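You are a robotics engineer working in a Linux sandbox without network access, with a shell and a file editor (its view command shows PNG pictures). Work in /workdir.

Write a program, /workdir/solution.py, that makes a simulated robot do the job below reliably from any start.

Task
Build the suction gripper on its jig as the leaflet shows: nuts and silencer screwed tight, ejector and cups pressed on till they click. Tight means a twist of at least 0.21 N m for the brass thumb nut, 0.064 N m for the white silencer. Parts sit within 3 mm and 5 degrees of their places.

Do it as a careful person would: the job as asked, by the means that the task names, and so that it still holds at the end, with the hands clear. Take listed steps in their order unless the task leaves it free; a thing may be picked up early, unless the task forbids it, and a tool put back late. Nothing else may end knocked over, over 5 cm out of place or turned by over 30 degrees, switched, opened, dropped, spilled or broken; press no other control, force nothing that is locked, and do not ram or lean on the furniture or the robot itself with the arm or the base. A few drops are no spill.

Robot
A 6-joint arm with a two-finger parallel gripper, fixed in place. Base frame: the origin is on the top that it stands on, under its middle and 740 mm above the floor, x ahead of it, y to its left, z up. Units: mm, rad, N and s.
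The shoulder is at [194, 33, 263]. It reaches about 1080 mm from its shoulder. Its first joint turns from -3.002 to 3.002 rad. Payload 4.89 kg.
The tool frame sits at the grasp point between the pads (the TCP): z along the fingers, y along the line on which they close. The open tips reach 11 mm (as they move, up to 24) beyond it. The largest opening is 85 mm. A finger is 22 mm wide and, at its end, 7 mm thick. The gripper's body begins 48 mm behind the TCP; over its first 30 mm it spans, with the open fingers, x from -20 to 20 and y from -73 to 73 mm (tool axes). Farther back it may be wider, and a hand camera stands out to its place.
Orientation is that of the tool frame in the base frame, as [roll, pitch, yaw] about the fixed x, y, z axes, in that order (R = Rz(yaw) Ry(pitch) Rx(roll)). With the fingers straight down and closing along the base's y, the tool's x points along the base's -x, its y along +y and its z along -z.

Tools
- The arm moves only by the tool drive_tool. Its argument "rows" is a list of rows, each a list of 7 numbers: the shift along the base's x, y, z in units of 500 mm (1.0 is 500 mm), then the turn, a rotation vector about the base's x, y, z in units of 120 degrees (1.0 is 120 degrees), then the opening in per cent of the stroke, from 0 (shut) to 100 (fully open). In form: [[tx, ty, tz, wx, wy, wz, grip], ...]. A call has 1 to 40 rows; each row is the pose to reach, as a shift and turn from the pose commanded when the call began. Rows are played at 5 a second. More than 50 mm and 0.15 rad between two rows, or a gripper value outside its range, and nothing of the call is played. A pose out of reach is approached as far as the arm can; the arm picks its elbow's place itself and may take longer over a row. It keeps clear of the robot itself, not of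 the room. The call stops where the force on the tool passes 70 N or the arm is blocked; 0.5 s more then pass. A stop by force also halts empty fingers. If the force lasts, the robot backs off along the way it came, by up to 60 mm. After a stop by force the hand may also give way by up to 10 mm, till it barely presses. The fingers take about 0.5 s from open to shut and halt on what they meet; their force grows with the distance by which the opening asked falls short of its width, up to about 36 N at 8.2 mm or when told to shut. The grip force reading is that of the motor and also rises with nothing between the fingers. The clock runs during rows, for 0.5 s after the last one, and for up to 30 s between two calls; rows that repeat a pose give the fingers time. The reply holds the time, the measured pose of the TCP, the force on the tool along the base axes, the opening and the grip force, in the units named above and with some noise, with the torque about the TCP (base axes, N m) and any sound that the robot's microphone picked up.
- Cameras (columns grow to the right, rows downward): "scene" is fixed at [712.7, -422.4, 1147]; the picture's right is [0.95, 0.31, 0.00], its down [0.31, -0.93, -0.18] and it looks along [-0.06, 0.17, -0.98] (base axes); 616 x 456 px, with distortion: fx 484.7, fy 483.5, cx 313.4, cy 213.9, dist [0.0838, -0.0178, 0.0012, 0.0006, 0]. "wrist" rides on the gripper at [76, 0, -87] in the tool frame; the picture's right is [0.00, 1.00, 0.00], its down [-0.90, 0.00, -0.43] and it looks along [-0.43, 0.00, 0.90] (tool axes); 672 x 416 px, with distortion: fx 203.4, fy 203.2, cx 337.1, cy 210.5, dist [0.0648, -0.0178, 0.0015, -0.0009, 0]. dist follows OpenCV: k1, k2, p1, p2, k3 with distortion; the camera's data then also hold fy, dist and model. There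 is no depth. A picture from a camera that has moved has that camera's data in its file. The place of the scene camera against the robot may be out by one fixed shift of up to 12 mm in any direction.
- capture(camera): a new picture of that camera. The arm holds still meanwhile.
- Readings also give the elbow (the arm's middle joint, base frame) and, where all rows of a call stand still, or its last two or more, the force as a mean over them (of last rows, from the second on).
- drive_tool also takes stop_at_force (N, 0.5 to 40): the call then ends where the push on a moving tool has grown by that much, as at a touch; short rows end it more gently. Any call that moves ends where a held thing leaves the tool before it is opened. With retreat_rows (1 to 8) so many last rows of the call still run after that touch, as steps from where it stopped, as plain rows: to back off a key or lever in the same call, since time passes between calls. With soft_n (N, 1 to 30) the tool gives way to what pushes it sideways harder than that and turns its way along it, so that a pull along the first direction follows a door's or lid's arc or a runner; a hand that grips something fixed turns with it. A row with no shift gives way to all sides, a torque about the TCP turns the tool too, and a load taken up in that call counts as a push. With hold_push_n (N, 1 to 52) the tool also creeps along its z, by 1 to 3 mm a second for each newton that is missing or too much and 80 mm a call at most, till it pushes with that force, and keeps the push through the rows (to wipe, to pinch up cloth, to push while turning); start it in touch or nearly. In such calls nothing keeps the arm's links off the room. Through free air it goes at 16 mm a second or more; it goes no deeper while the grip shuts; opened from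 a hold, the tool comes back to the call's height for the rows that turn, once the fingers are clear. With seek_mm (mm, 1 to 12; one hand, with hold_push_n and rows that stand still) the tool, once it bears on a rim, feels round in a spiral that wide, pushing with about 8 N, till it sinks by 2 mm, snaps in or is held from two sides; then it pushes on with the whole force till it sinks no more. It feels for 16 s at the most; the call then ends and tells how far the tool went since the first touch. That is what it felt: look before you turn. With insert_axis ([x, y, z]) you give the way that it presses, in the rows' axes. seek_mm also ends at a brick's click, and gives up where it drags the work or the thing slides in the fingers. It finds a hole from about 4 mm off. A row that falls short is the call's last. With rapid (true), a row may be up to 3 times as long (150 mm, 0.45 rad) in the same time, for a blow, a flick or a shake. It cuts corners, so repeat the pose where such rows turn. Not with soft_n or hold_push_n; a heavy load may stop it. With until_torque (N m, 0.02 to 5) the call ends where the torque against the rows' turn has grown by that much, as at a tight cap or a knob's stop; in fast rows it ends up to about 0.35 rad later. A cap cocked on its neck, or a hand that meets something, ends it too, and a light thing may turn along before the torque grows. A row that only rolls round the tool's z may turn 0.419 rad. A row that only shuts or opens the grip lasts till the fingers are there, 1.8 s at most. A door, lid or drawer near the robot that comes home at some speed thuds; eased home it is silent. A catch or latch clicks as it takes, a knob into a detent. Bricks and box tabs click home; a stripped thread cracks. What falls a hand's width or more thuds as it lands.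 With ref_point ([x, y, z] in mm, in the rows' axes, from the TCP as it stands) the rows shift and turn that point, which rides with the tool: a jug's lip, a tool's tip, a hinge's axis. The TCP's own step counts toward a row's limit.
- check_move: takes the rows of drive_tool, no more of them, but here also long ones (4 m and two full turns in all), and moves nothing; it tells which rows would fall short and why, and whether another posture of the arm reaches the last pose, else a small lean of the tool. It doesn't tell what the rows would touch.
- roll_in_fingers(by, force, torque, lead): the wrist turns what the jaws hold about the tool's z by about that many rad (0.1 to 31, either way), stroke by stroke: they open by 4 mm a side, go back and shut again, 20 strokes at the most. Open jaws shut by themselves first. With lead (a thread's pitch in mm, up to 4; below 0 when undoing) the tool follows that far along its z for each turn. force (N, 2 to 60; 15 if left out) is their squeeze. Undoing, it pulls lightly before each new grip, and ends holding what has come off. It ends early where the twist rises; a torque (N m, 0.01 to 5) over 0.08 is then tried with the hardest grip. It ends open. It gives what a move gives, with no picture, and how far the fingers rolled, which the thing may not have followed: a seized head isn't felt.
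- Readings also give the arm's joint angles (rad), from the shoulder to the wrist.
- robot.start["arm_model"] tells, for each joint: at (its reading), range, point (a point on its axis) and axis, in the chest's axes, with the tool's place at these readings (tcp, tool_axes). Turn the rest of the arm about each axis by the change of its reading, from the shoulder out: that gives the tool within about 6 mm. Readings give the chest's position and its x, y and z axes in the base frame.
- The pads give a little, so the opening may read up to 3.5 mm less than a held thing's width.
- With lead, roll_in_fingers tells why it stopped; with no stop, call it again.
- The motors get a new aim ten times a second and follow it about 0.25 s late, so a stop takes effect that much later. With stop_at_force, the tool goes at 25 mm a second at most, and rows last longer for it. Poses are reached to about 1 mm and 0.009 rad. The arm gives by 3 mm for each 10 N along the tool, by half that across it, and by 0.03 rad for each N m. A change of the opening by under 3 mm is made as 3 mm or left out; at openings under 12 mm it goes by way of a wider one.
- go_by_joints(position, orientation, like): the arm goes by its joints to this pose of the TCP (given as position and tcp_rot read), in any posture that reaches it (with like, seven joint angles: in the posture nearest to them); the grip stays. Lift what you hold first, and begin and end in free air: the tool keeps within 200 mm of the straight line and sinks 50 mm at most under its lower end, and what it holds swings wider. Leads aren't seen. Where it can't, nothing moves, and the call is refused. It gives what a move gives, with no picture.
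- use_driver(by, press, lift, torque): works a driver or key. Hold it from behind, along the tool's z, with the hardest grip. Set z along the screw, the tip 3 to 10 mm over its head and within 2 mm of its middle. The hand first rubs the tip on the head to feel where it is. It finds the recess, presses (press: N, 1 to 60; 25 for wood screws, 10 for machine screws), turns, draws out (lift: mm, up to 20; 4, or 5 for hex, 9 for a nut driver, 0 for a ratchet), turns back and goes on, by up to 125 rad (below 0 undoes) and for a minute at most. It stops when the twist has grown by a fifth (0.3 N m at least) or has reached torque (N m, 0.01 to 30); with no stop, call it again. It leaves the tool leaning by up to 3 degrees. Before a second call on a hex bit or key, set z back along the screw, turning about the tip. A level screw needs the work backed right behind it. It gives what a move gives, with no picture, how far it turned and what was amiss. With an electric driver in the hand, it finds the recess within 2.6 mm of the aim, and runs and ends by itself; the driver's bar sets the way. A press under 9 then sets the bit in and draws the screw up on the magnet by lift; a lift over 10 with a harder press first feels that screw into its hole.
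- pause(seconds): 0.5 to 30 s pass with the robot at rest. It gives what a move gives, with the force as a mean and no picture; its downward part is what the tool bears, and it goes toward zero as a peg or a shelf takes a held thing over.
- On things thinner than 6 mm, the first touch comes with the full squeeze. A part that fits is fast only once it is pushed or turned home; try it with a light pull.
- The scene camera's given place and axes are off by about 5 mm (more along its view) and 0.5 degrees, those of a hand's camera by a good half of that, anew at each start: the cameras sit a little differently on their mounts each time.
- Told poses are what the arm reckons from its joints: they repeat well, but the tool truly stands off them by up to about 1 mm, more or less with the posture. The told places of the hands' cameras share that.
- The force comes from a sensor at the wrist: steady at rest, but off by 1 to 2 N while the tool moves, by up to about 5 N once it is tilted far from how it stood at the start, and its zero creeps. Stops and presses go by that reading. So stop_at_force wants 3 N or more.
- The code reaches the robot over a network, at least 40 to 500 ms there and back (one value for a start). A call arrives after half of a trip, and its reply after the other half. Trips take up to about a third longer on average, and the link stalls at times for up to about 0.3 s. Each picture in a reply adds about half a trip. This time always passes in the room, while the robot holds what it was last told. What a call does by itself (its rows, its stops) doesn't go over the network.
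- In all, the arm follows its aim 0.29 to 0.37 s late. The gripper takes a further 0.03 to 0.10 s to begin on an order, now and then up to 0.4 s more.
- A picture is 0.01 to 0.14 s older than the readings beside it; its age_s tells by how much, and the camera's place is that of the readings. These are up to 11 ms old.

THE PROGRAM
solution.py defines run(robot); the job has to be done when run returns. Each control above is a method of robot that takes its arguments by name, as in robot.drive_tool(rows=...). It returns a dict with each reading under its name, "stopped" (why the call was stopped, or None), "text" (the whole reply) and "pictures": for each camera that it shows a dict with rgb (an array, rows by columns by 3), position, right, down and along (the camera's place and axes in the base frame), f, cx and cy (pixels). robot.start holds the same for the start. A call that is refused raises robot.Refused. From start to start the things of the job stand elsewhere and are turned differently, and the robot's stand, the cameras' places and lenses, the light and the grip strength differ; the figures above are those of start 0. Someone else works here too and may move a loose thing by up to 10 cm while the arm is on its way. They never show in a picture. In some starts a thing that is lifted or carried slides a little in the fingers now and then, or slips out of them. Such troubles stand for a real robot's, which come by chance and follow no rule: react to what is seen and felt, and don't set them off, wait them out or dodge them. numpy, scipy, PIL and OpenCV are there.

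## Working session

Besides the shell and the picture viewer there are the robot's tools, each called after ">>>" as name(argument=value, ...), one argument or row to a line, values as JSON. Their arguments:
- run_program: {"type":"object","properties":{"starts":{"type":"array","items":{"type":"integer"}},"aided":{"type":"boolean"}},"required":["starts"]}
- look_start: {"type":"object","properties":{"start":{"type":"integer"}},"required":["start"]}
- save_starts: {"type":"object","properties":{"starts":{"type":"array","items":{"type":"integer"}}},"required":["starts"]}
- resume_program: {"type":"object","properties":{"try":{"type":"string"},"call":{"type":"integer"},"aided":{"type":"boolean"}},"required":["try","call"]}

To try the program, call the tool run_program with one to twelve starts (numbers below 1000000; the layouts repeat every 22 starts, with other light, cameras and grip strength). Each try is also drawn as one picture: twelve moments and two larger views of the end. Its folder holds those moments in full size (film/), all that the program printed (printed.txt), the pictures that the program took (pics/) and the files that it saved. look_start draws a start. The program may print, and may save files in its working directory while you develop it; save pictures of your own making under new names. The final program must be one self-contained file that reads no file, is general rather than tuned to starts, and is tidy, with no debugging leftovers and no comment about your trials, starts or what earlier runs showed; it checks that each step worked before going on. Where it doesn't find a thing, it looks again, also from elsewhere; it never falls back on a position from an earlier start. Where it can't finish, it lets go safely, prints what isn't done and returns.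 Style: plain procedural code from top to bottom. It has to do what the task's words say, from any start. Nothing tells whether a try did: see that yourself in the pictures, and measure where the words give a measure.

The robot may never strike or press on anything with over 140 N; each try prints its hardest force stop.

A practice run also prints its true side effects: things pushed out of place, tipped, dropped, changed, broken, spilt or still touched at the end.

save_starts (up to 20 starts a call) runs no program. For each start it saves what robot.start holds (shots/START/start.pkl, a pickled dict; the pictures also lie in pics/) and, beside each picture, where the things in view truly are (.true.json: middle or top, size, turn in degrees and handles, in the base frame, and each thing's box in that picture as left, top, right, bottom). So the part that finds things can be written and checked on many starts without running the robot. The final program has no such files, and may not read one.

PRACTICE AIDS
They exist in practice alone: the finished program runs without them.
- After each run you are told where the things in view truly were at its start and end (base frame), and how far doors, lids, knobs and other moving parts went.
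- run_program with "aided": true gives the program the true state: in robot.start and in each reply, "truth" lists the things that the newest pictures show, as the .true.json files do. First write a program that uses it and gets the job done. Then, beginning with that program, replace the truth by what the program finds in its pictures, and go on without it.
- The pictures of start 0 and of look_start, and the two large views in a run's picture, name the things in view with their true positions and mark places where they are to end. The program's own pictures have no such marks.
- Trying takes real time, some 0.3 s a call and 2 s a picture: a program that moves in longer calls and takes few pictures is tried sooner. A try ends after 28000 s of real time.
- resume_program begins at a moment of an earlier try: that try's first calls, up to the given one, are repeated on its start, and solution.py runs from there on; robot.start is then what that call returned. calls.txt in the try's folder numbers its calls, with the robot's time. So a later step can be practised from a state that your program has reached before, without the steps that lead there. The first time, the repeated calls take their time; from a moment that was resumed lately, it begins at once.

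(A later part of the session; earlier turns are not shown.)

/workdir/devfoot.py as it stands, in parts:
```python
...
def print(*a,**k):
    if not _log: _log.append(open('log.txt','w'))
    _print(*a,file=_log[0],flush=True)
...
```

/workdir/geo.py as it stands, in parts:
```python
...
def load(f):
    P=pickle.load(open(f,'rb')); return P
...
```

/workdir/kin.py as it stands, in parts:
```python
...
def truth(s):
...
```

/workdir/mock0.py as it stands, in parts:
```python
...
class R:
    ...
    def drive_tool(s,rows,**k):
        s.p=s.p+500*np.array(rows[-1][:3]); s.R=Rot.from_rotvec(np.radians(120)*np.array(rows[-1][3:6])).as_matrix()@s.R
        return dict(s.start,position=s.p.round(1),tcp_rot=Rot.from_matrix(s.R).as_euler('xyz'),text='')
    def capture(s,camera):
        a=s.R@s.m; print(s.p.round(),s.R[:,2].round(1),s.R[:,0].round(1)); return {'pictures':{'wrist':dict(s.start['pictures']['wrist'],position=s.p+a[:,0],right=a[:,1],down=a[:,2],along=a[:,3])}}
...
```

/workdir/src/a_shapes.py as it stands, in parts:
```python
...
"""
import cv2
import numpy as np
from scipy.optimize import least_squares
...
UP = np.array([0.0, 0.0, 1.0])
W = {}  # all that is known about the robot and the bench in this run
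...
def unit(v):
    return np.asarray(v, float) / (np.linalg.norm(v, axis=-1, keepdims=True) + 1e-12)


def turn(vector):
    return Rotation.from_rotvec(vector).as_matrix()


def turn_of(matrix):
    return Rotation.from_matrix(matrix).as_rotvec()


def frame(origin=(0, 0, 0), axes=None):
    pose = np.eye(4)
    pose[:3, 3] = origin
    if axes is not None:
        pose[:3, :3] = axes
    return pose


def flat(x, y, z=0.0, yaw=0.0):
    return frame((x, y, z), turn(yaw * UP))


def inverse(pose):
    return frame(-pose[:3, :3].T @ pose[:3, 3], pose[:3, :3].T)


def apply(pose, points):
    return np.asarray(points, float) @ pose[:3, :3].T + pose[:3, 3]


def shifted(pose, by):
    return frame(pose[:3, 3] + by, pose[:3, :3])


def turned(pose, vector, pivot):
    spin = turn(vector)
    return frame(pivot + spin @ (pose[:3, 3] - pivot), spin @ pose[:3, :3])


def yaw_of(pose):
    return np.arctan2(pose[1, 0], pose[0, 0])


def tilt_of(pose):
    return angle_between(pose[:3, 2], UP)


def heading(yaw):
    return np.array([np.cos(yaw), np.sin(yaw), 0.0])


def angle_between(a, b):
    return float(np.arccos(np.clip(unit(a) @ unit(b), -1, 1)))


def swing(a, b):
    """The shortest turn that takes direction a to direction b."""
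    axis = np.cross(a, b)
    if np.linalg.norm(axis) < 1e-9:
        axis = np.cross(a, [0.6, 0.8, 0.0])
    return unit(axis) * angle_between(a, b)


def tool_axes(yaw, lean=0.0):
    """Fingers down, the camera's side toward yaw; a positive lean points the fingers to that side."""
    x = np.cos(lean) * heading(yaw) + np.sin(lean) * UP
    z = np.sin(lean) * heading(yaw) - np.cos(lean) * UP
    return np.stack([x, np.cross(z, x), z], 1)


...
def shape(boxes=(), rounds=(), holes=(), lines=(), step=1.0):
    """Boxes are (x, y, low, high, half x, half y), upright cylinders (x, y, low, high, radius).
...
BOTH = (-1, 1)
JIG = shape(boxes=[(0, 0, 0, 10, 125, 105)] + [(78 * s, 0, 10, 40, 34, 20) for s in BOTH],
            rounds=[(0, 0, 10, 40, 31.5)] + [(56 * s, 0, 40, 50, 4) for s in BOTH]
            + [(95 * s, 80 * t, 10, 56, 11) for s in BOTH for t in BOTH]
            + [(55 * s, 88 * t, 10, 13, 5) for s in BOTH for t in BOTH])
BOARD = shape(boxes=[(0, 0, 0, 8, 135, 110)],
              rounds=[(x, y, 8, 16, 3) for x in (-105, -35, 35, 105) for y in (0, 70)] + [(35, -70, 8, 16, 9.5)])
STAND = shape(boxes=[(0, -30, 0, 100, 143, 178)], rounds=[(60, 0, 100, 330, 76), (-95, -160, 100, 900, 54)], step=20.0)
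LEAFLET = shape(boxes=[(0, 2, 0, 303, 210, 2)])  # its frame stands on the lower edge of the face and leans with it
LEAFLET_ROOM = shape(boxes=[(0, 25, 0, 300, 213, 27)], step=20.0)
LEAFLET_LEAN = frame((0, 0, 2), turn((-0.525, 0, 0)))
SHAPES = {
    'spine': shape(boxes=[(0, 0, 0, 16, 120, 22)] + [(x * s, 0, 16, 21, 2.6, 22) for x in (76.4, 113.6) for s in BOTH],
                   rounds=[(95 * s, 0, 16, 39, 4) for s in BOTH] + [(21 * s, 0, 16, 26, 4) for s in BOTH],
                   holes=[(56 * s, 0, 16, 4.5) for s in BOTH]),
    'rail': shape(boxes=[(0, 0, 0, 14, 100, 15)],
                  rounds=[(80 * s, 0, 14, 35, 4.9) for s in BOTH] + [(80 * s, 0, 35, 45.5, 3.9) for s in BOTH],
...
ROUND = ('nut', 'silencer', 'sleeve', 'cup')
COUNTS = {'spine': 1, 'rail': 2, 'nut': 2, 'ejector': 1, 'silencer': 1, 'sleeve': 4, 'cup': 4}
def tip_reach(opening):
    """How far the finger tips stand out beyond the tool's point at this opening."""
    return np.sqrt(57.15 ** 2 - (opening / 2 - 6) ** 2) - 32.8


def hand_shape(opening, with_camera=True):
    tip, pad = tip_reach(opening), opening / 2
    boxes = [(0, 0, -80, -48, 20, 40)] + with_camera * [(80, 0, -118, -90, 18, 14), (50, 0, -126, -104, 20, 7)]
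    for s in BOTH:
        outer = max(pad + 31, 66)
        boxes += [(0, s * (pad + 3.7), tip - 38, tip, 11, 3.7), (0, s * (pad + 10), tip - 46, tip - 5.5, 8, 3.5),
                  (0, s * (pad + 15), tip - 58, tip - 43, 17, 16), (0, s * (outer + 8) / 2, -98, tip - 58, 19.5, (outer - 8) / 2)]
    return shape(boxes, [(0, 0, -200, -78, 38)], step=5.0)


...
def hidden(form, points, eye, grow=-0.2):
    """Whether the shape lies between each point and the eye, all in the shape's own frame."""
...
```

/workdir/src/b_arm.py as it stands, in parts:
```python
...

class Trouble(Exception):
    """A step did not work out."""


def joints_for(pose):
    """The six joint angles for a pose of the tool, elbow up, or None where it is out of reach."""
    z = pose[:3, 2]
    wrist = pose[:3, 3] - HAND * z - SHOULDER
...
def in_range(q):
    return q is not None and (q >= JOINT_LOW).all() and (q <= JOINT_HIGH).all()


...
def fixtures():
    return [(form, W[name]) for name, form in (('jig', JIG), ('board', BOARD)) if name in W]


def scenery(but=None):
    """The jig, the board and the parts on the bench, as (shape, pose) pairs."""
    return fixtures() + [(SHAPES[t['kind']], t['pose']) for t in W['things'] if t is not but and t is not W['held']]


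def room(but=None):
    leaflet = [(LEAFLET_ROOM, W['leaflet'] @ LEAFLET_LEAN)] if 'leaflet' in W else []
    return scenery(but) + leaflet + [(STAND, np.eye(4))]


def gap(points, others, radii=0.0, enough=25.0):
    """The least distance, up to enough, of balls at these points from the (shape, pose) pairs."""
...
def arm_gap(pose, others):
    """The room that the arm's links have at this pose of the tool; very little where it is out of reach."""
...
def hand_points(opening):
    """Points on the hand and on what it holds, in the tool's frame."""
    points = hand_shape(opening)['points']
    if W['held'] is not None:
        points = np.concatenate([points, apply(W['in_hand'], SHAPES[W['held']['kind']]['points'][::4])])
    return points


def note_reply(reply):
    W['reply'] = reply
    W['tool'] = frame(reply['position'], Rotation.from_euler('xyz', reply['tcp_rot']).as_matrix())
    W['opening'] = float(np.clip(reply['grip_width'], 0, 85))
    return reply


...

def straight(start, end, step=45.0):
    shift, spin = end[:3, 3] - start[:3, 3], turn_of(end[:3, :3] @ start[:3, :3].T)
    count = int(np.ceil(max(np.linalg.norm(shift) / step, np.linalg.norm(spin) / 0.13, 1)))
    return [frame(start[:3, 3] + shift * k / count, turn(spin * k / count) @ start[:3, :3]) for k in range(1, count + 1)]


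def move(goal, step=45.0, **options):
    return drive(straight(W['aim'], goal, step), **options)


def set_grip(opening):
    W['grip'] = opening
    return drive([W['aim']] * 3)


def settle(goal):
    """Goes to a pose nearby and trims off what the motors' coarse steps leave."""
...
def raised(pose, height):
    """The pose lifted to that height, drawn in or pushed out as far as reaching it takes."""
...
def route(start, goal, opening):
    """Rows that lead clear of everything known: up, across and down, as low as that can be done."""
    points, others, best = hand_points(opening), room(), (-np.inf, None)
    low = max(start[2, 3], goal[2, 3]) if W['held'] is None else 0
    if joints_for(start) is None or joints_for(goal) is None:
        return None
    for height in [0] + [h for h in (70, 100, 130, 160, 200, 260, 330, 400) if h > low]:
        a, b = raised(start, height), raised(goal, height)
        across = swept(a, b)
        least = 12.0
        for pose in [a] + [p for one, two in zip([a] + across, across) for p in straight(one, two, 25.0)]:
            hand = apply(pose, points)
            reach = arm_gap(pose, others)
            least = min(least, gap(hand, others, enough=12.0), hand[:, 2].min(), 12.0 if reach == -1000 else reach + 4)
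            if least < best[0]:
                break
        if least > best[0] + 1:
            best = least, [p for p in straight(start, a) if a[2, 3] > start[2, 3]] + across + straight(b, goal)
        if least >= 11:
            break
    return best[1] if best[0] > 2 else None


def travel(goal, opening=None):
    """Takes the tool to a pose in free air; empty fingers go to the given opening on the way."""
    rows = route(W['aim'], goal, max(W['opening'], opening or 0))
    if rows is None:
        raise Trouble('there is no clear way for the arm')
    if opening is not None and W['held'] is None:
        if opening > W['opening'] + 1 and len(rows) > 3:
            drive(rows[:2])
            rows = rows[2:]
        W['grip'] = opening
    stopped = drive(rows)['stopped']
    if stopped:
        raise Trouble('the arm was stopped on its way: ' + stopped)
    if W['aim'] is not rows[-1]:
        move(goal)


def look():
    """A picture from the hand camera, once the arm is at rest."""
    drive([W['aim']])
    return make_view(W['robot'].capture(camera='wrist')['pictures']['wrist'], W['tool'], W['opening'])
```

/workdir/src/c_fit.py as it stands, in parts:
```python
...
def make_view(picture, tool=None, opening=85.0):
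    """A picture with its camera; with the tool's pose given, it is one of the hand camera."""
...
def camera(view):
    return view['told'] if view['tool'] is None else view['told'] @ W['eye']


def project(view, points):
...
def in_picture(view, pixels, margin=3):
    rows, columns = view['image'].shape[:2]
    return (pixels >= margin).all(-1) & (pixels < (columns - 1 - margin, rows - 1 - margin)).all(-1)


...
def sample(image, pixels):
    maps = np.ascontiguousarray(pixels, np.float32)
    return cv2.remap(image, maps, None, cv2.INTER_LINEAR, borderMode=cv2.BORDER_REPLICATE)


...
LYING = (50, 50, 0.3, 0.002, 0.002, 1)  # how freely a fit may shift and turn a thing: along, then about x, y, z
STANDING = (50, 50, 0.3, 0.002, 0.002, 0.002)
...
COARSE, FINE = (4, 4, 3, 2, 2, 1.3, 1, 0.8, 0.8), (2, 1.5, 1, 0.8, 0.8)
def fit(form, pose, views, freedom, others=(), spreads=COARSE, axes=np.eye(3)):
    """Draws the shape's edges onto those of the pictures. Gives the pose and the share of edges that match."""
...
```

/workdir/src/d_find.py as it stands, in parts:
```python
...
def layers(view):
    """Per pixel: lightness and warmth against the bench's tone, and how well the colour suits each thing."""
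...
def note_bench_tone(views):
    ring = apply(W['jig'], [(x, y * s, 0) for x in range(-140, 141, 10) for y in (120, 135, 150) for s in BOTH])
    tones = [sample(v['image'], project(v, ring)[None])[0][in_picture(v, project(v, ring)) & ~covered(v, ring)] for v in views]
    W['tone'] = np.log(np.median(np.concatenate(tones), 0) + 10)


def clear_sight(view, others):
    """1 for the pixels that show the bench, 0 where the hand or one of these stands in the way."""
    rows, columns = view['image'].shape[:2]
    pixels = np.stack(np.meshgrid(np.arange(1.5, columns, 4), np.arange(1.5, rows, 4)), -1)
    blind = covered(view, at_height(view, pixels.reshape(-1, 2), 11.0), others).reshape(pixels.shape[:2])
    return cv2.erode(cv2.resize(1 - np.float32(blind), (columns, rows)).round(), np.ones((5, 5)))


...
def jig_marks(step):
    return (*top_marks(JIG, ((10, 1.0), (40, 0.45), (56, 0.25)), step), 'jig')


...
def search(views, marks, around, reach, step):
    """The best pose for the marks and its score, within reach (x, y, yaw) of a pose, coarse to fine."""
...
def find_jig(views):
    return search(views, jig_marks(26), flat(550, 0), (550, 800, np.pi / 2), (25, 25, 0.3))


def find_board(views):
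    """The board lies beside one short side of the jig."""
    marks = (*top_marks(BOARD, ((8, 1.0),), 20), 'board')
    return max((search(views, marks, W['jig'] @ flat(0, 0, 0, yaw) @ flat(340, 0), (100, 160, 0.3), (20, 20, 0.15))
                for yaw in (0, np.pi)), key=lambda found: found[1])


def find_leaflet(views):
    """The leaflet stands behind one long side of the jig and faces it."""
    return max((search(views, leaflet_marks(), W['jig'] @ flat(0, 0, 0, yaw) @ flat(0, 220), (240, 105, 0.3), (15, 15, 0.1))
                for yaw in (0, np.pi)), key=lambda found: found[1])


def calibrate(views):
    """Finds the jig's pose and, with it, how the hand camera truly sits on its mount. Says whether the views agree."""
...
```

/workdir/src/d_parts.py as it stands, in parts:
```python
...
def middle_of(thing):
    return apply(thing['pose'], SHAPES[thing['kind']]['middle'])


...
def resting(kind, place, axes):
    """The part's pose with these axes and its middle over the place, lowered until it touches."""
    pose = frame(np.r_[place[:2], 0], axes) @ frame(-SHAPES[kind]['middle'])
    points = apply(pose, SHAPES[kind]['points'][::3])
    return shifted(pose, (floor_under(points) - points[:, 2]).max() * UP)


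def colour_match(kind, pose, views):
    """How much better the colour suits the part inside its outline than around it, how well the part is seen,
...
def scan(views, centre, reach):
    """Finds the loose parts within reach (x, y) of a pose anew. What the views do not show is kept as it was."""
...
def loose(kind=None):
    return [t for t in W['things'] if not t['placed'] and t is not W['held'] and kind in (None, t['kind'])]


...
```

```bash
cd /workdir && cp -r src src_old1 && python3 - <<'EOF'
import re
p='src/a_shapes.py'; s=open(p).read()
s=s.replace("import cv2\nimport numpy as np","from functools import lru_cache\nfrom itertools import product\n\nimport cv2\nimport numpy as np")
s=s.replace("def hand_shape(opening, with_camera=True):","@lru_cache(maxsize=None)\ndef hand_shape(opening, with_camera=True):")
s=s.replace("LEAFLET_ROOM = shape(boxes=[(0, 25, 0, 300, 213, 27)], step=20.0)","LEAFLET_ROOM = shape(boxes=[(0, 25, 0, 300, 213, 27)], step=20.0)\nLEAFLET_FOOT = shape(boxes=[(0, 100, 0, 12, 210, 100)], step=10.0)")
open(p,'w').write(s)

p='src/b_arm.py'; s=open(p).read()
s=s.replace('''class Trouble(Exception):
    """A step did not work out."""
''','''class Trouble(Exception):
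    """A step did not work out."""


class NoRoom(Trouble):
    """The arm can't get to where a step needs it."""
''')
s=s.replace('''    leaflet = [(LEAFLET_ROOM, W['leaflet'] @ LEAFLET_LEAN)] if 'leaflet' in W else []
''','''    leaflet = [(LEAFLET_ROOM, W['leaflet'] @ LEAFLET_LEAN), (LEAFLET_FOOT, W['leaflet'])] if 'leaflet' in W else []
''')
a=s.index('def note_reply'); b=s.index('def straight')
s=s[:a]+'''def cheapest(options, extra):
    """Of the (cost, choice) pairs, the choice with the least cost plus extra(choice); None if all are endless."""
    best = np.inf, None
    for cost, choice in sorted(options, key=lambda option: option[0]):
        if cost >= best[0]:
            break
        best = min(best, (cost + extra(choice), choice), key=lambda option: option[0])
    return best[1]


# ---------------------------------------------------------------- moving

def note_reply(reply):
    W['reply'] = reply
    W['tool'] = frame(reply['position'], Rotation.from_euler('xyz', reply['tcp_rot']).as_matrix())
    W['opening'] = float(np.clip(reply['grip_width'], 0, 85))
    W['heard'] += str(reply.get('heard', ''))
    return reply


def holding():
    return W['opening'] > 8 and W['reply']['finger_force'] > 3


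def drive(poses, **options):
    """Plays the poses as rows and tells why they were cut short, if they were. W['aim'] is the pose last told."""
    while poses:
        rows = []
        for pose in poses[:40]:
            spin = turn_of(pose[:3, :3] @ W['aim'][:3, :3].T)
            if np.linalg.norm(spin) > 2.6:
                break
            rows.append([*(pose[:3, 3] - W['aim'][:3, 3]) / 500, *spin / np.radians(120), np.clip(W['grip'] / 0.85, 0, 100)])
        last, poses = poses[len(rows) - 1], poses[len(rows):]
        reply = note_reply(W['robot'].drive_tool(rows=np.array(rows).tolist(), **options))
        stopped = reply['stopped'] or ('out of reach' in reply['text'] and 'out of reach') or None
        off = inverse(last) @ W['tool']
        astray = np.abs(off[:3, 3]).max() > 1.5 or np.abs(turn_of(off[:3, :3])).max() > 0.014
        W['aim'] = W['tool'] if stopped or (astray and np.linalg.norm(reply['force']) < 3) else last
        if W['held'] is not None and not holding():
            raise Trouble(f"the {W['held']['kind']} has left the fingers")
        if stopped:
            return stopped
    return None


'''+s[b:]
s=s.replace('''def set_grip(opening):
    W['grip'] = opening
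    return drive([W['aim']] * 3)
''','''def lift(by, step=20.0, **options):
    return move(shifted(W['aim'], by * UP), step, **options)


def set_grip(opening):
    W['grip'] = opening
    drive([W['aim']] * 3)
''')
s=s.replace("least = min(least, gap(hand, others, enough=12.0), hand[:, 2].min(), 12.0 if reach == -1000 else reach + 4)","least = min(least, gap(hand, others, enough=12.0), hand[:, 2].min() - 38, 12.0 if reach == -1000 else reach + 4)")
a=s.index('def travel')
s=s[:a]+'''def travel(goal, opening=None):
    """Takes the tool to a pose in free air; empty fingers go to the given opening on the way."""
    rows = route(W['aim'], goal, max(W['opening'], opening or 0))
    if rows is None:
        raise NoRoom('there is no clear way for the arm')
    if opening is not None and W['held'] is None:
        W['grip'] = opening
    stopped = drive(rows)
    if stopped and np.linalg.norm(W['tool'][:3, 3] - goal[:3, 3]) > 4:
        raise Trouble('the arm was stopped on its way: ' + stopped)
    if W['aim'] is not rows[-1]:
        move(goal)


def look():
    """A picture from the hand camera, once the arm is at rest."""
    drive([W['aim']])
    return make_view(W['robot'].capture(camera='wrist')['pictures']['wrist'], W['tool'], W['opening'])


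def look_at(point, distance, earlier=()):
    """A picture of the point from about that far off, from another side than the earlier views."""
    others, here, options = room(), joints_for(W['aim']), []
    for farther, lean, yaw in product((1, 1.35, 1.8), (0, -0.3, 0.3, -0.6, 0.6), np.arange(24) * np.pi / 12):
        axes = tool_axes(yaw, lean)
        sight = axes @ W['mount'][:3, 2]
        tool = frame(point - farther * distance * sight - axes @ W['mount'][:3, 3], axes)
        q = joints_for(tool)
        if in_range(q):
            alike = sum(max(0, 0.65 - angle_between(sight, point - camera(view)[:3, 3])) for view in earlier)
            effort = np.abs(q - here) @ (1, 1, 1, 0.5, 0.5, 0.3) if here is not None else 0
            options.append((effort + 3 * abs(lean) + 8 * alike + 8 * (farther - 1), tool))

    def hindrance(tool):
        eye, mark = (tool @ W['mount'])[:3, 3], np.r_[point[:2], max(point[2], 12)]
        blind = any(hidden(form, apply(inverse(pose), [mark]), apply(inverse(pose), eye))[0]
                    for form, pose in others if distance_to(form, pose, mark) > 8)
        clear = arm_gap(tool, others) > 12 and gap(apply(tool, hand_points(85)), others) > 15
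        return 6 * blind if clear and route(W['aim'], tool, 85) else np.inf

    tool = cheapest(options, hindrance)
    if tool is None:
        raise NoRoom('there is no place to look from')
    travel(tool, 85)
    return look()
'''
s=s.replace("if distance_to(form, pose, mark) > 8)","if gap(mark[None], [(form, pose)]) > 8)")
open(p,'w').write(s)
EOF
cat > src/e_grip.py <<'EOF'
# ---------------------------------------------------------------- choosing grips

GRIPS = {  # width between the pads, height of the gripped point on the part's axis, its depth behind the finger tips
    'spine': (44, 8, 4.5), 'rail': (30, 7, 0.5), 'ejector': (30, 13, 6), 'nut': (29.5, 10.5, 6),
    'silencer': (22, 21, 8), 'sleeve': (21, 11, 6), 'cup': (40, 24, 10)}
HOVER = 50.0


def lowest(kind, pose):
    return apply(pose, SHAPES[kind]['points'])[:, 2].min()


def pinches(kind, pose):
    """Ways to close on a part, as (cost, point, direction, width). Only those that cost nothing suit its final place."""
    width, height, _ = GRIPS[kind]
    point, axis, half = apply(pose, (0, 0, height)), pose[:3, 2], SHAPES[kind]['half']
    if kind not in ROUND:
        ways = [(abs(x) * half[0] / 8, point + x * half[0] * pose[:3, 0], direction, size) for x in (0, -0.25, 0.25, -0.5, 0.5)
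                for direction, size in ((pose[:3, 1], width), (axis, 2 * height))] + [(3, point, pose[:3, 0], 2 * half[0])]
    elif abs(axis[2]) > 0.93:
        ways = [(0, point, unit(np.cross(axis, heading(yaw))), width) for yaw in np.arange(36) * np.pi / 36]
    else:
        ways = [(15 * abs(yaw) + abs(z), point + z * axis, turn(yaw * UP) @ unit(np.cross(axis, UP)), width + 20 * abs(yaw))
                for yaw in (0, -0.35, 0.35) for z in (0, -4, 4)] + [(5, apply(pose, SHAPES[kind]['middle']), axis, 2 * half[2])]
    return [way for way in ways if way[3] < 70 and abs(way[2][2]) < 0.4]


def squared(kind, in_hand):
    """The part's pose in the hand once the pads have squared and centred it."""
    y = in_hand[1, :3]
    face = unit(y * (1, 1, 0)) if kind in ROUND and abs(y[2]) < 0.7 else np.sign(y) * (abs(y) == abs(y).max())
    middle = apply(in_hand, SHAPES[kind]['middle'] if kind in ROUND else GRIPS[kind][1] * UP)
    return shifted(turned(in_hand, swing(in_hand[:3, :3] @ face, (0, 1, 0)), middle), (0, -middle[1], 0))


def hand_gap(tool, opening, others):
    """The room that the hand has at this pose and on its way straight down to it, up to 6 mm."""
    hand, near = hand_shape(opening), np.concatenate([apply(pose, form['points'][::4]) for form, pose in others])
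    return min(min(gap(apply(pose, hand['points']), others, enough=6.0), gap(near, [(hand, pose)], enough=6.0))
               for pose in (shifted(tool, rise * UP) for rise in (0, 20, 40)))


def tightness(tool, width, opening, thing):
    """0 where the arm and the hand have ample room to take or leave the thing at this pose, endless where they have none."""
    others = room(thing)
    reach = min(arm_gap(tool, others), arm_gap(shifted(tool, HOVER * UP), others))
    if reach < 4 or apply(tool, hand_shape(width)['points'])[:, 2].min() < 1:
        return np.inf
    space = min(hand_gap(tool, opening, room()), hand_gap(tool, width, others))
    return 6 - space + max(0, 20 - reach) / 5 if space > 0.5 else np.inf


def wrist_cost(tool):
    """Small for poses that are near the present one and well inside the wrist's range."""
    q, here = joints_for(tool), joints_for(W['aim'])
    if not in_range(q):
        return np.inf
    return max(0, abs(q[5]) - 2.2) + (0 if here is None else 0.1 * abs(q[5] - here[5]))


def best_rest(kind, pose, tool, width):
    """How the part is best set down from this grip, as (cost, axes): upright, turned part of the way, or as it lies."""
    part_way = 1.85 if tilt_of(pose) > 2 else 0 if kind in ROUND else 0.75
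    about = tool[:3, 1] if kind in ROUND else pose[:3, 0]
    options = [(np.inf, None)]
    for spin in (swing(pose[:3, 2], UP), part_way * about, -part_way * about, np.zeros(3)):
        rest = frame(axes=turn(spin) @ pose[:3, :3])
        hand = shifted(rest, -lowest(kind, rest) * UP) @ inverse(pose) @ tool
        if apply(hand, hand_shape(width)['points'])[:, 2].min() > 1.2:
            options.append((20 * tilt_of(rest) + 5 * angle_between(hand[:3, 2], -UP) ** 2, rest[:3, :3]))
    return min(options, key=lambda option: option[0])


def best_grip(thing, final):
    """The best (tool pose, width, opening) for taking the part, or None.

    A final grip is upright and centred, as fitting the part needs it; any other serves to set it down elsewhere.
    """
    kind, pose, options = thing['kind'], thing['pose'], []
    floor = lowest(kind, pose)
    for cost, point, direction, width in pinches(kind, pose):
        if final and (cost or tilt_of(pose) > 0.12):
            continue
        for side, lean, share in product(BOTH, *(([0], [1]) if final else (np.arange(-6, 7) * 0.2, (1, 0.5)))):
            y = side * direction
            z = turn(lean * y) @ unit(y[2] * y - UP)
            axes = np.stack([np.cross(y, z), y, z], 1)
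            depth = share * min(GRIPS[kind][2], (point[2] - floor - 2 - 11 * abs(axes[2, 0])) / -z[2])
            tool = frame(point - z * (tip_reach(width) - depth), axes)
            total = cost + wrist_cost(tool) + 5 * lean ** 2 + 4 * (1 - share)
            if depth > 0 and total < np.inf:
                total += 0 if final else best_rest(kind, pose, tool, width)[0]
                options += [(total, (tool, width, width + 12)), (total + 1, (tool, width, width + 6))]
    return cheapest(options, lambda grip: tightness(*grip, thing))


def best_put(poses, thing, in_hand, width, hindrance=lambda pose: 0):
    """Of the (cost, pose) pairs for the part, the pose that the hand brings it to best, or None."""
    out = inverse(in_hand)

    def extra(pose):
        cost = wrist_cost(pose @ out)
        cost += hindrance(pose) if cost < np.inf else 0
        return cost + (tightness(pose @ out, width, width + 10, thing) if cost < np.inf else 0)

    return cheapest(poses, extra)
EOF
cat > src/f_handle.py <<'EOF'
# ---------------------------------------------------------------- looking around

def look_around(place, distance, count):
    views = []
    for _ in range(count):
        views.append(look_at(place, distance, views))
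    return views


def find_bench():
    """Finds the jig, the leaflet and the board, and with the jig the true seat of the hand camera."""
    scene = make_view(W['robot'].capture(camera='scene')['pictures']['scene'])
    W['tone'] = np.log(np.median(scene['image'], (0, 1)) + 10)
    W['jig'], score = find_jig([scene])
    if score < 0.5:
        raise Trouble('the jig is not to be seen')
    note_bench_tone([scene])
    sightings = [find_leaflet([scene])]
    travel(raised(W['aim'], 400), 85)
    high = look_at(W['jig'][:3, 3], 540)
    note_bench_tone([high])
    W['jig'], _ = search([high], jig_marks(13), W['jig'], (40, 40, 0.2), (10, 10, 0.07))
    W['board'], _ = find_board([high])
    W['leaflet'], _ = max(sightings + [find_leaflet([high])], key=lambda found: found[1])
    if (inverse(W['jig']) @ W['board'])[0, 3] < 0:
        W['jig'] = W['jig'] @ flat(0, 0, 0, np.pi)
    views = [high] + look_around(apply(W['jig'], (0, 0, 35)), 230, 3)
    if not calibrate(views):
        raise Trouble('the views of the jig do not agree')
    note_bench_tone(views[1:])
    fit_leaflet(views)
    return views


def fit_leaflet(views):
    face, share = fit(LEAFLET, W['leaflet'] @ LEAFLET_LEAN, views, LYING, spreads=(8, 6) + COARSE)
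    if share > 0.35:
        W['leaflet'] = face @ inverse(LEAFLET_LEAN)
    return share > 0.35


def survey(distance, views=()):
    """Looks over the whole bench for the board and the loose parts."""
    views, step = list(views), 0.8 * distance
    for row, y in enumerate(np.arange(-140, 141, 0.7 * distance)):
        for x in np.arange(-290, 560, step)[::1 - 2 * (row % 2)]:
            try:
                views.append(look_at(apply(W['jig'], (x, y, 0)), distance))
            except NoRoom:
                continue
    board, _ = find_board(views)
    W['board'], _ = max((fit(BOARD, board @ flat(0, 0, 0, yaw), views, LYING) for yaw in (0, np.pi)), key=lambda found: found[1])
    scan(views, W['jig'] @ flat(50, 0), (620, 330))
    known = [middle_of(t) for t in loose() if t['score'] > 0.4]
    known += [corner for form, pose in fixtures() for corner in apply(pose, form['points'][::20])]
    hull = cv2.convexHull(np.float32(known)[:, :2].copy())
    grid = apply(W['jig'], [(x, y, 0) for x in range(-450, 600, 30) for y in range(-300, 301, 30)])
    W['spots'] += [spot for spot in grid if cv2.pointPolygonTest(hull, spot[:2], False) >= 0]


def inspect(thing):
    """Looks closely at a part. Gives it as it truly lies, or None, after a wider look, if it is not there."""
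    place = middle_of(thing)
    scan(look_around(place, 190, 2), flat(*place[:2]), (70, 70))
    found = [t for t in loose(thing['kind']) if t['score'] > 0.25 and np.linalg.norm(middle_of(t) - place) < 60]
    if found:
        return min(found, key=lambda t: np.linalg.norm(middle_of(t) - place))
    W['things'] = [t for t in W['things'] if t is not thing]
    scan(look_around(place, 300, 2), flat(*place[:2]), (170, 170))
    return None


def locate(kind):
    """A loose part of this kind, freshly seen from near by."""
    for distance in (None, 330, 240):
        if distance:
            survey(distance)
        for _ in range(3):
            thing = loose(kind) and inspect(max(loose(kind), key=lambda t: t['score']))
            if thing:
                return thing
    raise Trouble(f'no loose {kind} is to be found')


def colour_at(kind, pose, view, others):
    view['sight'] = clear_sight(view, others)
    return colour_match(kind, pose, [view])[0]


# ---------------------------------------------------------------- picking up and setting down

def pick(thing, tool, width, opening):
    kind, others = thing['kind'], scenery(thing)
    travel(shifted(tool, HOVER * UP), opening)
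    view = look()
    freedom = STANDING if kind in ROUND and abs(thing['pose'][2, 2]) > 0.93 else LYING
    pose, share = fit(SHAPES[kind], thing['pose'], [view], freedom, others)
    if share < 0.25 or colour_at(kind, pose, view, others) < 0.1 or np.linalg.norm(pose[:3, 3] - thing['pose'][:3, 3]) > 6:
        raise Trouble(f'the {kind} is not where it was')
    tool, thing['pose'] = pose @ inverse(thing['pose']) @ tool, pose
    settle(shifted(tool, 20 * UP))
    lift(-20, 5, stop_at_force=6)
    if W['tool'][2, 3] > tool[2, 3] + 3:
        raise Trouble(f'the fingers met something above the {kind}')
    set_grip(width - 8 if kind == 'cup' else 0)
    if not holding() or not -10 < W['opening'] - width < 3:
        raise Trouble(f'the fingers did not close on the {kind}')
    W.update(held=thing, in_hand=squared(kind, inverse(W['tool']) @ pose), width=width)
    lift(HOVER)


def measure_in_hand(view):
    """Sees how the part sits in the fingers, which it may have slid in."""
    form, tool = SHAPES[W['held']['kind']], W['tool']
    firm, slid = [fit(form, tool @ W['in_hand'], [view], freedom, spreads=spreads, axes=tool[:3, :3]) for freedom, spreads in (
        ((1, 0.1, 0.05, 0.002, 0.002, 0.002), FINE), ((8, 0.1, 8, 0.002, 0.3, 0.002), (6, 5) + COARSE))]
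    W['in_hand'] = inverse(tool) @ (slid if slid[1] > firm[1] + 0.05 else firm)[0]


def ease_off(free):
    """Lifts until the tool presses no harder than it did in free air."""
    for _ in range(5):
        push = W['reply']['force'][2] - free
        if push < 2.5:
            break
        lift(0.28 * push)


def let_go():
    thing, W['held'] = W['held'], None
    thing['pose'] = W['tool'] @ W['in_hand']
    set_grip(W['width'] + 10)


def set_aside():
    """Sets the held part down on a free spot of the bench, as nearly upright as the grip allows."""
    thing, kind = W['held'], W['held']['kind']
    measure_in_hand(look())
    pose, others = W['tool'] @ W['in_hand'], room()
    _, axes = best_rest(kind, pose, W['tool'], W['width'])
    axes = pose[:3, :3] if axes is None else axes
    spots = [(np.linalg.norm(spot - pose[:3, 3]) / 100 + (90 - gap(spot[None] + 5 * UP, others, enough=90.0)) / 8, spot) for spot in W['spots']]
    rests = [resting(kind, (1e4, 0), turn(yaw * UP) @ axes) for yaw in np.arange(12) * np.pi / 6]
    poses = [(cost, shifted(rest, spot - (1e4, 0, 0))) for cost, spot in spots if cost < 14 for rest in rests]

    def hindrance(rest):
        upright = [frame(apply(rest, SHAPES[kind]['middle']) + 15 * UP, tool_axes(yaw_of(rest) + yaw)) for yaw in (0, np.pi)]
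        roomy = gap(apply(rest, SHAPES[kind]['points'][::5]), others) > 18
        return 0 if roomy and max(arm_gap(tool, others) for tool in upright) > 15 else np.inf

    rest = best_put(poses, thing, W['in_hand'], W['width'], hindrance)
    if rest is None:
        raise NoRoom(f'there is no free spot for the {kind}')
    travel(shifted(rest @ inverse(W['in_hand']), HOVER * UP))
    measure_in_hand(look())
    tool = rest @ inverse(W['in_hand'])
    settle(shifted(tool, 30 * UP))
    free = W['reply']['force'][2]
    lift(-22, 5, stop_at_force=5) or lift(-14, 1.5, stop_at_force=3.5)
    if W['tool'][2, 3] > tool[2, 3] + 6:
        W['spots'] = [spot for spot in W['spots'] if np.linalg.norm(spot[:2] - rest[:2, 3]) > 70]
        raise Trouble(f'something lies where the {kind} was to go')
    ease_off(free)
    let_go()
    lift(HOVER)


def move_aside(thing):
    grip = best_grip(thing, final=False)
    if grip is None:
        raise NoRoom(f"there is no room to grip the {thing['kind']}")
    pick(thing, *grip)
    set_aside()


# ---------------------------------------------------------------- the leaflet

def carry_leaflet(goal):
    """Takes the leaflet by its top edge and stands it at the goal."""
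    views = look_around(apply(W['leaflet'] @ LEAFLET_LEAN, (0, 0, 200)), 380, 2)
    if not fit_leaflet(views):
        W['leaflet'], _ = find_leaflet(views)
        raise Trouble('the leaflet is not where it was')
    start, others = W['leaflet'], scenery() + [(STAND, np.eye(4))]
    path = [shifted(pose, 8 * UP) for pose in [start] + straight(start, goal, 20.0)]

    def hindrance(hold):
        gaps = [arm_gap(pose @ hold @ frame(-back * UP), others + [(LEAFLET_ROOM, pose @ LEAFLET_LEAN)]) for pose in path for back in (0, 70)]
        return 0 if min(gaps) > 10 else np.inf

    holds = [LEAFLET_LEAN @ frame((x, 2, 296), turn(np.pi * heading(yaw))) for x in (0, -30, 30, -60, 60) for yaw in (0, np.pi / 2)]
    hold = cheapest([(abs(hold[0, 3]) / 20 + wrist_cost(start @ hold), hold) for hold in holds], hindrance)
    if hold is None:
        raise Trouble('the leaflet is out of reach')
    travel(start @ hold @ frame(-70 * UP), 50)
    try:
        if move(start @ hold, 10, stop_at_force=5):
            raise Trouble('the fingers met the leaflet too early')
        free = W['reply']['force'][2]
        set_grip(0)
        if not drive([pose @ hold for pose in path]):
            move(shifted(goal @ hold, -3 * UP), 1.5, stop_at_force=4)
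            ease_off(free)
        W['leaflet'] = flat(*(W['tool'] @ inverse(hold))[:2, 3], 0, yaw_of(W['tool'] @ inverse(hold)))
    finally:
        set_grip(50)
        move(W['aim'] @ frame(-70 * UP), 20)
    if not fit_leaflet(look_around(apply(W['leaflet'] @ LEAFLET_LEAN, (0, 0, 200)), 380, 1)):
        raise Trouble('the leaflet did not come along')
    return np.linalg.norm(W['leaflet'][:2, 3] - goal[:2, 3]) < 15


def make_room():
    """Moves the leaflet along the bench, away from the arm, as far as the bench is bare."""
    home, along = W['leaflet'], W['jig'][:3, 0]
    view = look_at(apply(home, (380, 90, 0)), 380)
    sight, by = clear_sight(view, room()), 0
    while by < 320:
        strip = apply(home, [(210, y, 0) for y in range(0, 200, 8)]) + (by + 30) * along
        pixels = project(view, strip)[None]
        taken = sample(sight, pixels) * in_picture(view, pixels) * (1 - sample(layers(view)['bench'], pixels))
        if taken.sum() > 4 or gap(strip + 5 * UP, scenery()) < 10:
            break
        by += 10
    W['leaflet_home'] = home
    until_done(carry_leaflet, shifted(home, by * along))


# ---------------------------------------------------------------- fitting the parts

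FITS = {  # heights above its place at which a part first meets the rim, and to which it sinks freely
    'spine': (10, 0), 'rail': (23, 0), 'nut': (9, 5.8), 'ejector': (10, 1),
    'silencer': (8, 4), 'sleeve': (31.5, 0), 'cup': (9, 1)}
THREADS = {'nut': (1.25, 0.4), 'silencer': (0.9, 0.15)}  # pitch, and a torque well above what counts as tight


def seats(kind, goal):
    return [(0, goal @ flat(0, 0, 0, yaw)) for yaw in np.arange(0, 6.2, np.pi / 12 if kind in ROUND else np.pi)]


def feel_in(kind, seat):
    """Taps the held part around its place, the likeliest spot first, until it sinks in. The seat is the tool's."""
    rim, sunk = FITS[kind]
    span = np.arange(-4.5, 4.6, 0.25)
    spots = np.stack(np.meshgrid(span, span), -1)
    odds, touches = (1 + (spots ** 2).sum(-1) / 2.5) ** -2, [rim, rim]
    settle(shifted(seat, (rim + 7) * UP))
    above, rows = W['aim'], []
    for _ in range(45):
        top = sorted(touches)[-2]
        drive(rows + straight(above, shifted(above, (seat[2, 3] + top - 4 - above[2, 3]) * UP), 1.5), stop_at_force=3.5)
        if W['tool'][2, 3] - seat[2, 3] < top - 1.8:
            lift(seat[2, 3] + sunk - 3 - W['aim'][2, 3], 2.0, stop_at_force=5 if kind in THREADS else 10)
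            if W['tool'][2, 3] - seat[2, 3] < sunk + top - rim + 1.4:
                return
        at = W['tool'][:3, 3] - seat[:3, 3]
        touches.append(min(at[2], rim + 6))
        odds *= 1 - 0.85 * np.exp(-(((spots - at[:2]) ** 2).sum(-1) / 0.7 ** 2) ** 2)
        spot = spots.reshape(-1, 2)[np.argmax(cv2.GaussianBlur(odds, (0, 0), 2.2))]
        above = shifted(seat, np.r_[spot, max(top, at[2]) + 2.5])
        rows = straight(W['aim'], shifted(W['aim'], (above[2, 3] - W['aim'][2, 3]) * UP), 4.0) + [above] * 2
    raise Trouble(f'the {kind} does not go in')


def press(kind, free):
    """Pushes straight down until the click is heard."""
    W['heard'] = ''
    lift(-16, 1.2, stop_at_force=28)
    for _ in range(5):
        if 'snap' not in W['heard'] and W['reply']['force'][2] - free < 45:
            lift(-2)
    ease_off(free)
    if 'snap' not in W['heard']:
        raise Trouble(f'the {kind} did not click')


def screw(kind):
    """Turns the part in until the twist has twice risen to its torque. The fingers end open."""
    (pitch, torque), stops, rolled = THREADS[kind], 0, 0.0
    for _ in range(8):
        reply = note_reply(W['robot'].roll_in_fingers(by=25, lead=pitch, torque=torque))
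        W['aim'], W['grip'] = W['tool'], W['opening']
        rolled += reply.get('fingers rolled', 0)
        stops += 'rose to the torque' in (reply['stopped'] or '')
        if stops == 2:
            return rolled * pitch / (2 * np.pi)
    raise Trouble(f'the {kind} does not get tight')


def fit_part(base, offset):
    """Brings the held part to its place on the base, or on the jig, and makes it fast there."""
    thing, kind = W['held'], W['held']['kind']
    goal = (base['pose'] if base else W['jig']) @ offset
    pose = best_put(seats(kind, goal), thing, W['in_hand'], W['width'])
    if pose is None:
        raise NoRoom(f"the hand does not get to the {kind}'s place")
    travel(shifted(pose @ inverse(W['in_hand']), (FITS[kind][0] + 30) * UP))
    view = look()
    measure_in_hand(view)
    if base:
        others = scenery(base) + [(SHAPES[kind], W['tool'] @ W['in_hand'])]
        seen, share = fit(SHAPES[base['kind']], base['pose'], [view], (2, 2, 0.02, 0.0005, 0.0005, 0.02), others, (3,) + FINE)
        if share > 0.3:
            pose, base['pose'] = seen @ inverse(base['pose']) @ pose, seen
    free, W['heard'] = W['reply']['force'][2], ''
    feel_in(kind, pose @ inverse(W['in_hand']))
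    if kind in ('ejector', 'cup'):
        set_grip(0)
        press(kind, free)
    ease_off(free)
    if kind in THREADS:
        thing['pose'], W['held'] = W['tool'] @ W['in_hand'], None
        screw(kind)
    else:
        let_go()
    lift(HOVER)
    view, others = look(), scenery(thing)
    seen, _ = fit(SHAPES[kind], pose, [view], (2, 2, 0.02, 0.0005, 0.0005, 0.02), others, FINE)
    if colour_at(kind, seen, view, others) < 0.08:
        raise Trouble(f'the {kind} is not in its place')
    thing.update(pose=seen, placed=True)
    return thing


# ---------------------------------------------------------------- the job

def recover(trouble):
    """Gets the hand free and empty after a step that failed, and makes room if that was lacking."""
    thing = W['held']
    if thing is not None and not holding():
        W['things'], W['held'] = [t for t in W['things'] if t is not thing], None
    if W['held'] is None:
        set_grip(max(W['grip'], W['opening'], W['width'] + 6))
    place = W['tool'][:3, 3] * (1, 1, 0)
    if gap(apply(W['tool'], hand_points(W['opening'])), room(), enough=20.0) < 20 or W['tool'][2, 3] < 70:
        lift(HOVER, 10)
    if W['held'] is not None:
        set_aside()
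    elif thing is not None:
        scan(look_around(place, 320, 2), flat(*place[:2]), (220, 220))
    if isinstance(trouble, NoRoom) and 'leaflet' in W and 'leaflet_home' not in W and W['spots']:
        make_room()


def until_done(step, *arguments):
    """Repeats a step, recovering from what goes wrong in it, until it gives a result."""
    trouble, failures = None, 0
    for _ in range(20):
        try:
            if trouble is not None:
                recover(trouble)
            trouble = None
            result = step(*arguments)
            if result:
                return result
        except Trouble as failure:
            trouble, failures = failure, failures + 1
            print(f'Trying again: {trouble}.')
            if failures > 6:
                break
    raise Trouble(str(trouble or 'a step makes no headway'))


def on_jig(thing):
    return (np.abs(apply(inverse(W['jig']), middle_of(thing))[:2]) < JIG['half'][:2] + 5).all()


def clear_jig():
    """Takes one loose part off the jig's plate, where the gripper would cover it. True once there is none."""
    strays = [t for t in loose() if on_jig(t)]
    thing = strays and inspect(max(strays, key=lambda t: t['score']))
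    if thing and on_jig(thing):
        move_aside(thing)
    return not strays


def mount(kind, base, offset):
    """Fits a part of this kind and gives it back; one that lies badly is first only stood where it can be gripped."""
    goal = (base['pose'] if base else W['jig']) @ offset
    width, height, depth = GRIPS[kind]
    in_hand = inverse(frame((height + tip_reach(width) - depth) * UP, tool_axes(0)))
    if best_put(seats(kind, goal), None, in_hand, width) is None:
        raise NoRoom(f"the hand does not get to the {kind}'s place")
    thing = locate(kind)
    grip = best_grip(thing, final=True)
    if grip is None:
        return move_aside(thing)
    pick(thing, *grip)
    return fit_part(base, offset)


def build():
    survey(330, until_done(find_bench)[1:])
    until_done(clear_jig)
    spine = until_done(mount, 'spine', None, flat(0, 0, 40))
    rails = [until_done(mount, 'rail', spine, flat(95 * side, 0, 16, np.pi / 2)) for side in BOTH]
    for side in BOTH:
        until_done(mount, 'nut', spine, flat(95 * side, 0, 30))
    ejector = until_done(mount, 'ejector', spine, flat(0, 0, 16))
    until_done(mount, 'silencer', ejector, flat(0, 0, 18))
    for (kind, height), rail, end in product((('sleeve', 14), ('cup', 36)), rails, BOTH):
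        until_done(mount, kind, rail, flat(80 * end, 0, height))


def tidy_up():
    if W['held'] is not None:
        recover(None)
    if 'leaflet_home' in W:
        until_done(carry_leaflet, W['leaflet_home'])
    travel(raised(W['aim'], 330), 85)


def run(robot):
    W.clear()
    W.update(robot=robot, eye=np.eye(4), things=[], spots=[], held=None, grip=85.0, width=0.0, heard='')
    note_reply(robot.start)
    W.update(aim=W['tool'], mount=inverse(W['tool']) @ make_view(robot.start['pictures']['wrist'])['told'])
    for stage in (build, tidy_up):
        try:
            stage()
        except (Trouble, robot.Refused) as trouble:
            print(f'Giving up: {trouble}.')
    missing = {kind: count - sum(t['placed'] for t in W['things'] if t['kind'] == kind) for kind, count in COUNTS.items()}
    missing = ', '.join(f'{count} x {kind}' for kind, count in missing.items() if count)
    print(f'Not fitted: {missing}.' if missing else 'The gripper is built.')
EOF
cat t7.py | head -40; python3 -c "
import pickle,numpy as np
D=pickle.load(open('cal2.pkl','rb'))
for s,(j,e,b) in D.items(): print(s,j[:2,3].round(1),np.degrees(np.arctan2(j[1,0],j[0,0])).round(1),(np.linalg.inv(j)@b)[:2,3].round(1),np.degrees(np.arctan2(b[1,0],b[0,0])).round(1))
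"; python3 -c "
import kin
for s in range(22): print(s,[(t['name'],t['centre'],t['yaw']) for t in kin.truth(s) if t['name'].split()[-1] not in ('spine','rail','ejector','nut','silencer','sleeve','cup')])" | cut -c1-200
```

```text
from dv import *
f=lambda p:f"({p[0,3]:.0f},{p[1,3]:.0f},{np.degrees(yaw_of(p)):.0f})"
for s in range(40):
    st=pickle.load(open(f'shots/{s}/start.pkl','rb')); v=make_view(st['pictures']['scene']); W['tone']=np.log(np.median(v['image'],(0,1))+10)
    t=time.time(); W['jig'],a=find_jig([v]); j=W['jig']; note_bench_tone([v]); b,c=find_board([v]); l,d=find_leaflet([v])
    T=true_leaflet(s)
    print(s,f(j),'%.2f'%a,f(inverse(j)@b),'%.2f'%c,'%.2f'%d,f(inverse(T)@l) if T is not None else '',end=' | ' if s%2==0 else '\n')
D=pickle.load(open('cal2.pkl','rb'))
for s in D:
    F=sorted(glob.glob(f'runs/023_start{s}/v*.pkl')); V=[pks(x) for x in F]; pks(F[0]); W['eye']=np.eye(4); note_bench_tone(V[:1])
    j,a=find_jig(V[:1]); W['jig']=j; note_bench_tone(V[:1]); b,c=find_board(V[:1]); l,d=find_leaflet(V[:1]); ok=calibrate(V[1:4])
    print(s,f(inverse(D[s][0])@j),'%.2f'%a,f(inverse(D[s][2])@b),'%.2f'%c,f(inverse(true_leaflet(s))@l),'%.2f'%d,ok,f(inverse(D[s][0])@W['jig']))
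0 [ 601.5 -109.4] 0.1 [305.4 -40.2] -0.0
7 [ 600.2 -160. ] 0.0 [305.5 -40.4] -0.1
9 [ 500.2 -360.2] -0.0 [305.1 -40.2] -0.0
12 [ 449.4 -310.1] -0.0 [310.3 -31.5] 1.1
18 [550.1 -59.8] -0.0 [305.5 -40.3] -0.1
20 [537.7  28. ] 44.9 [311.  -32.9] 44.3
23 [ 500.2 -359.9] 0.1 [304.6 -40.5] 0.0
36 [ 499.8 -359.9] -0.0 [305.3 -40.2] -0.0
0 [('leaflet', [623.0, 176.0, 133.0], 0.0)]
1 [('leaflet', [472.0, -41.0, 133.0], -5.0)]
2 [('leaflet', [639.0, 298.0, 133.0], -3.0)]
3 [('leaflet', [485.0, 8.0, 133.0], 1.0)]
4 [('leaflet', [458.0, 5.0, 133.0], 7.0)]
5 [('leaflet', [535.0, 255.0, 133.0], -7.0)]
6 [('leaflet', [333.0, 333.0, 133.0], 42.0)]
7 [('leaflet', [578.0, 152.0, 133.0], 5.0)]
8 [('leaflet', [487.0, 58.0, 133.0], -2.0)]
9 [('leaflet', [537.0, -47.0, 133.0], -8.0)]
10 [('leaflet', [604.0, 268.0, 133.0], 0.0)]
11 [('leaflet', [621.0, -93.0, 133.0], 0.0)]
12 [('leaflet', [463.0, -44.0, 133.0], -7.0)]
13 [('leaflet', [666.0, 221.0, 133.0], -2.0)]
14 [('leaflet', [573.0, -52.0, 133.0], 4.0)]
15 [('leaflet', [185.0, 714.0, 133.0], 43.0)]
16 [('leaflet', [456.0, -21.0, 133.0], 4.0)]
17 [('leaflet', [656.0, 136.0, 133.0], 8.0)]
18 [('leaflet', [478.0, 194.0, 133.0], -6.0)]
19 []
20 [('leaflet', [352.0, 299.0, 133.0], 47.0)]
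21 [('leaflet', [692.0, 315.0, 133.0], -7.0)]
```

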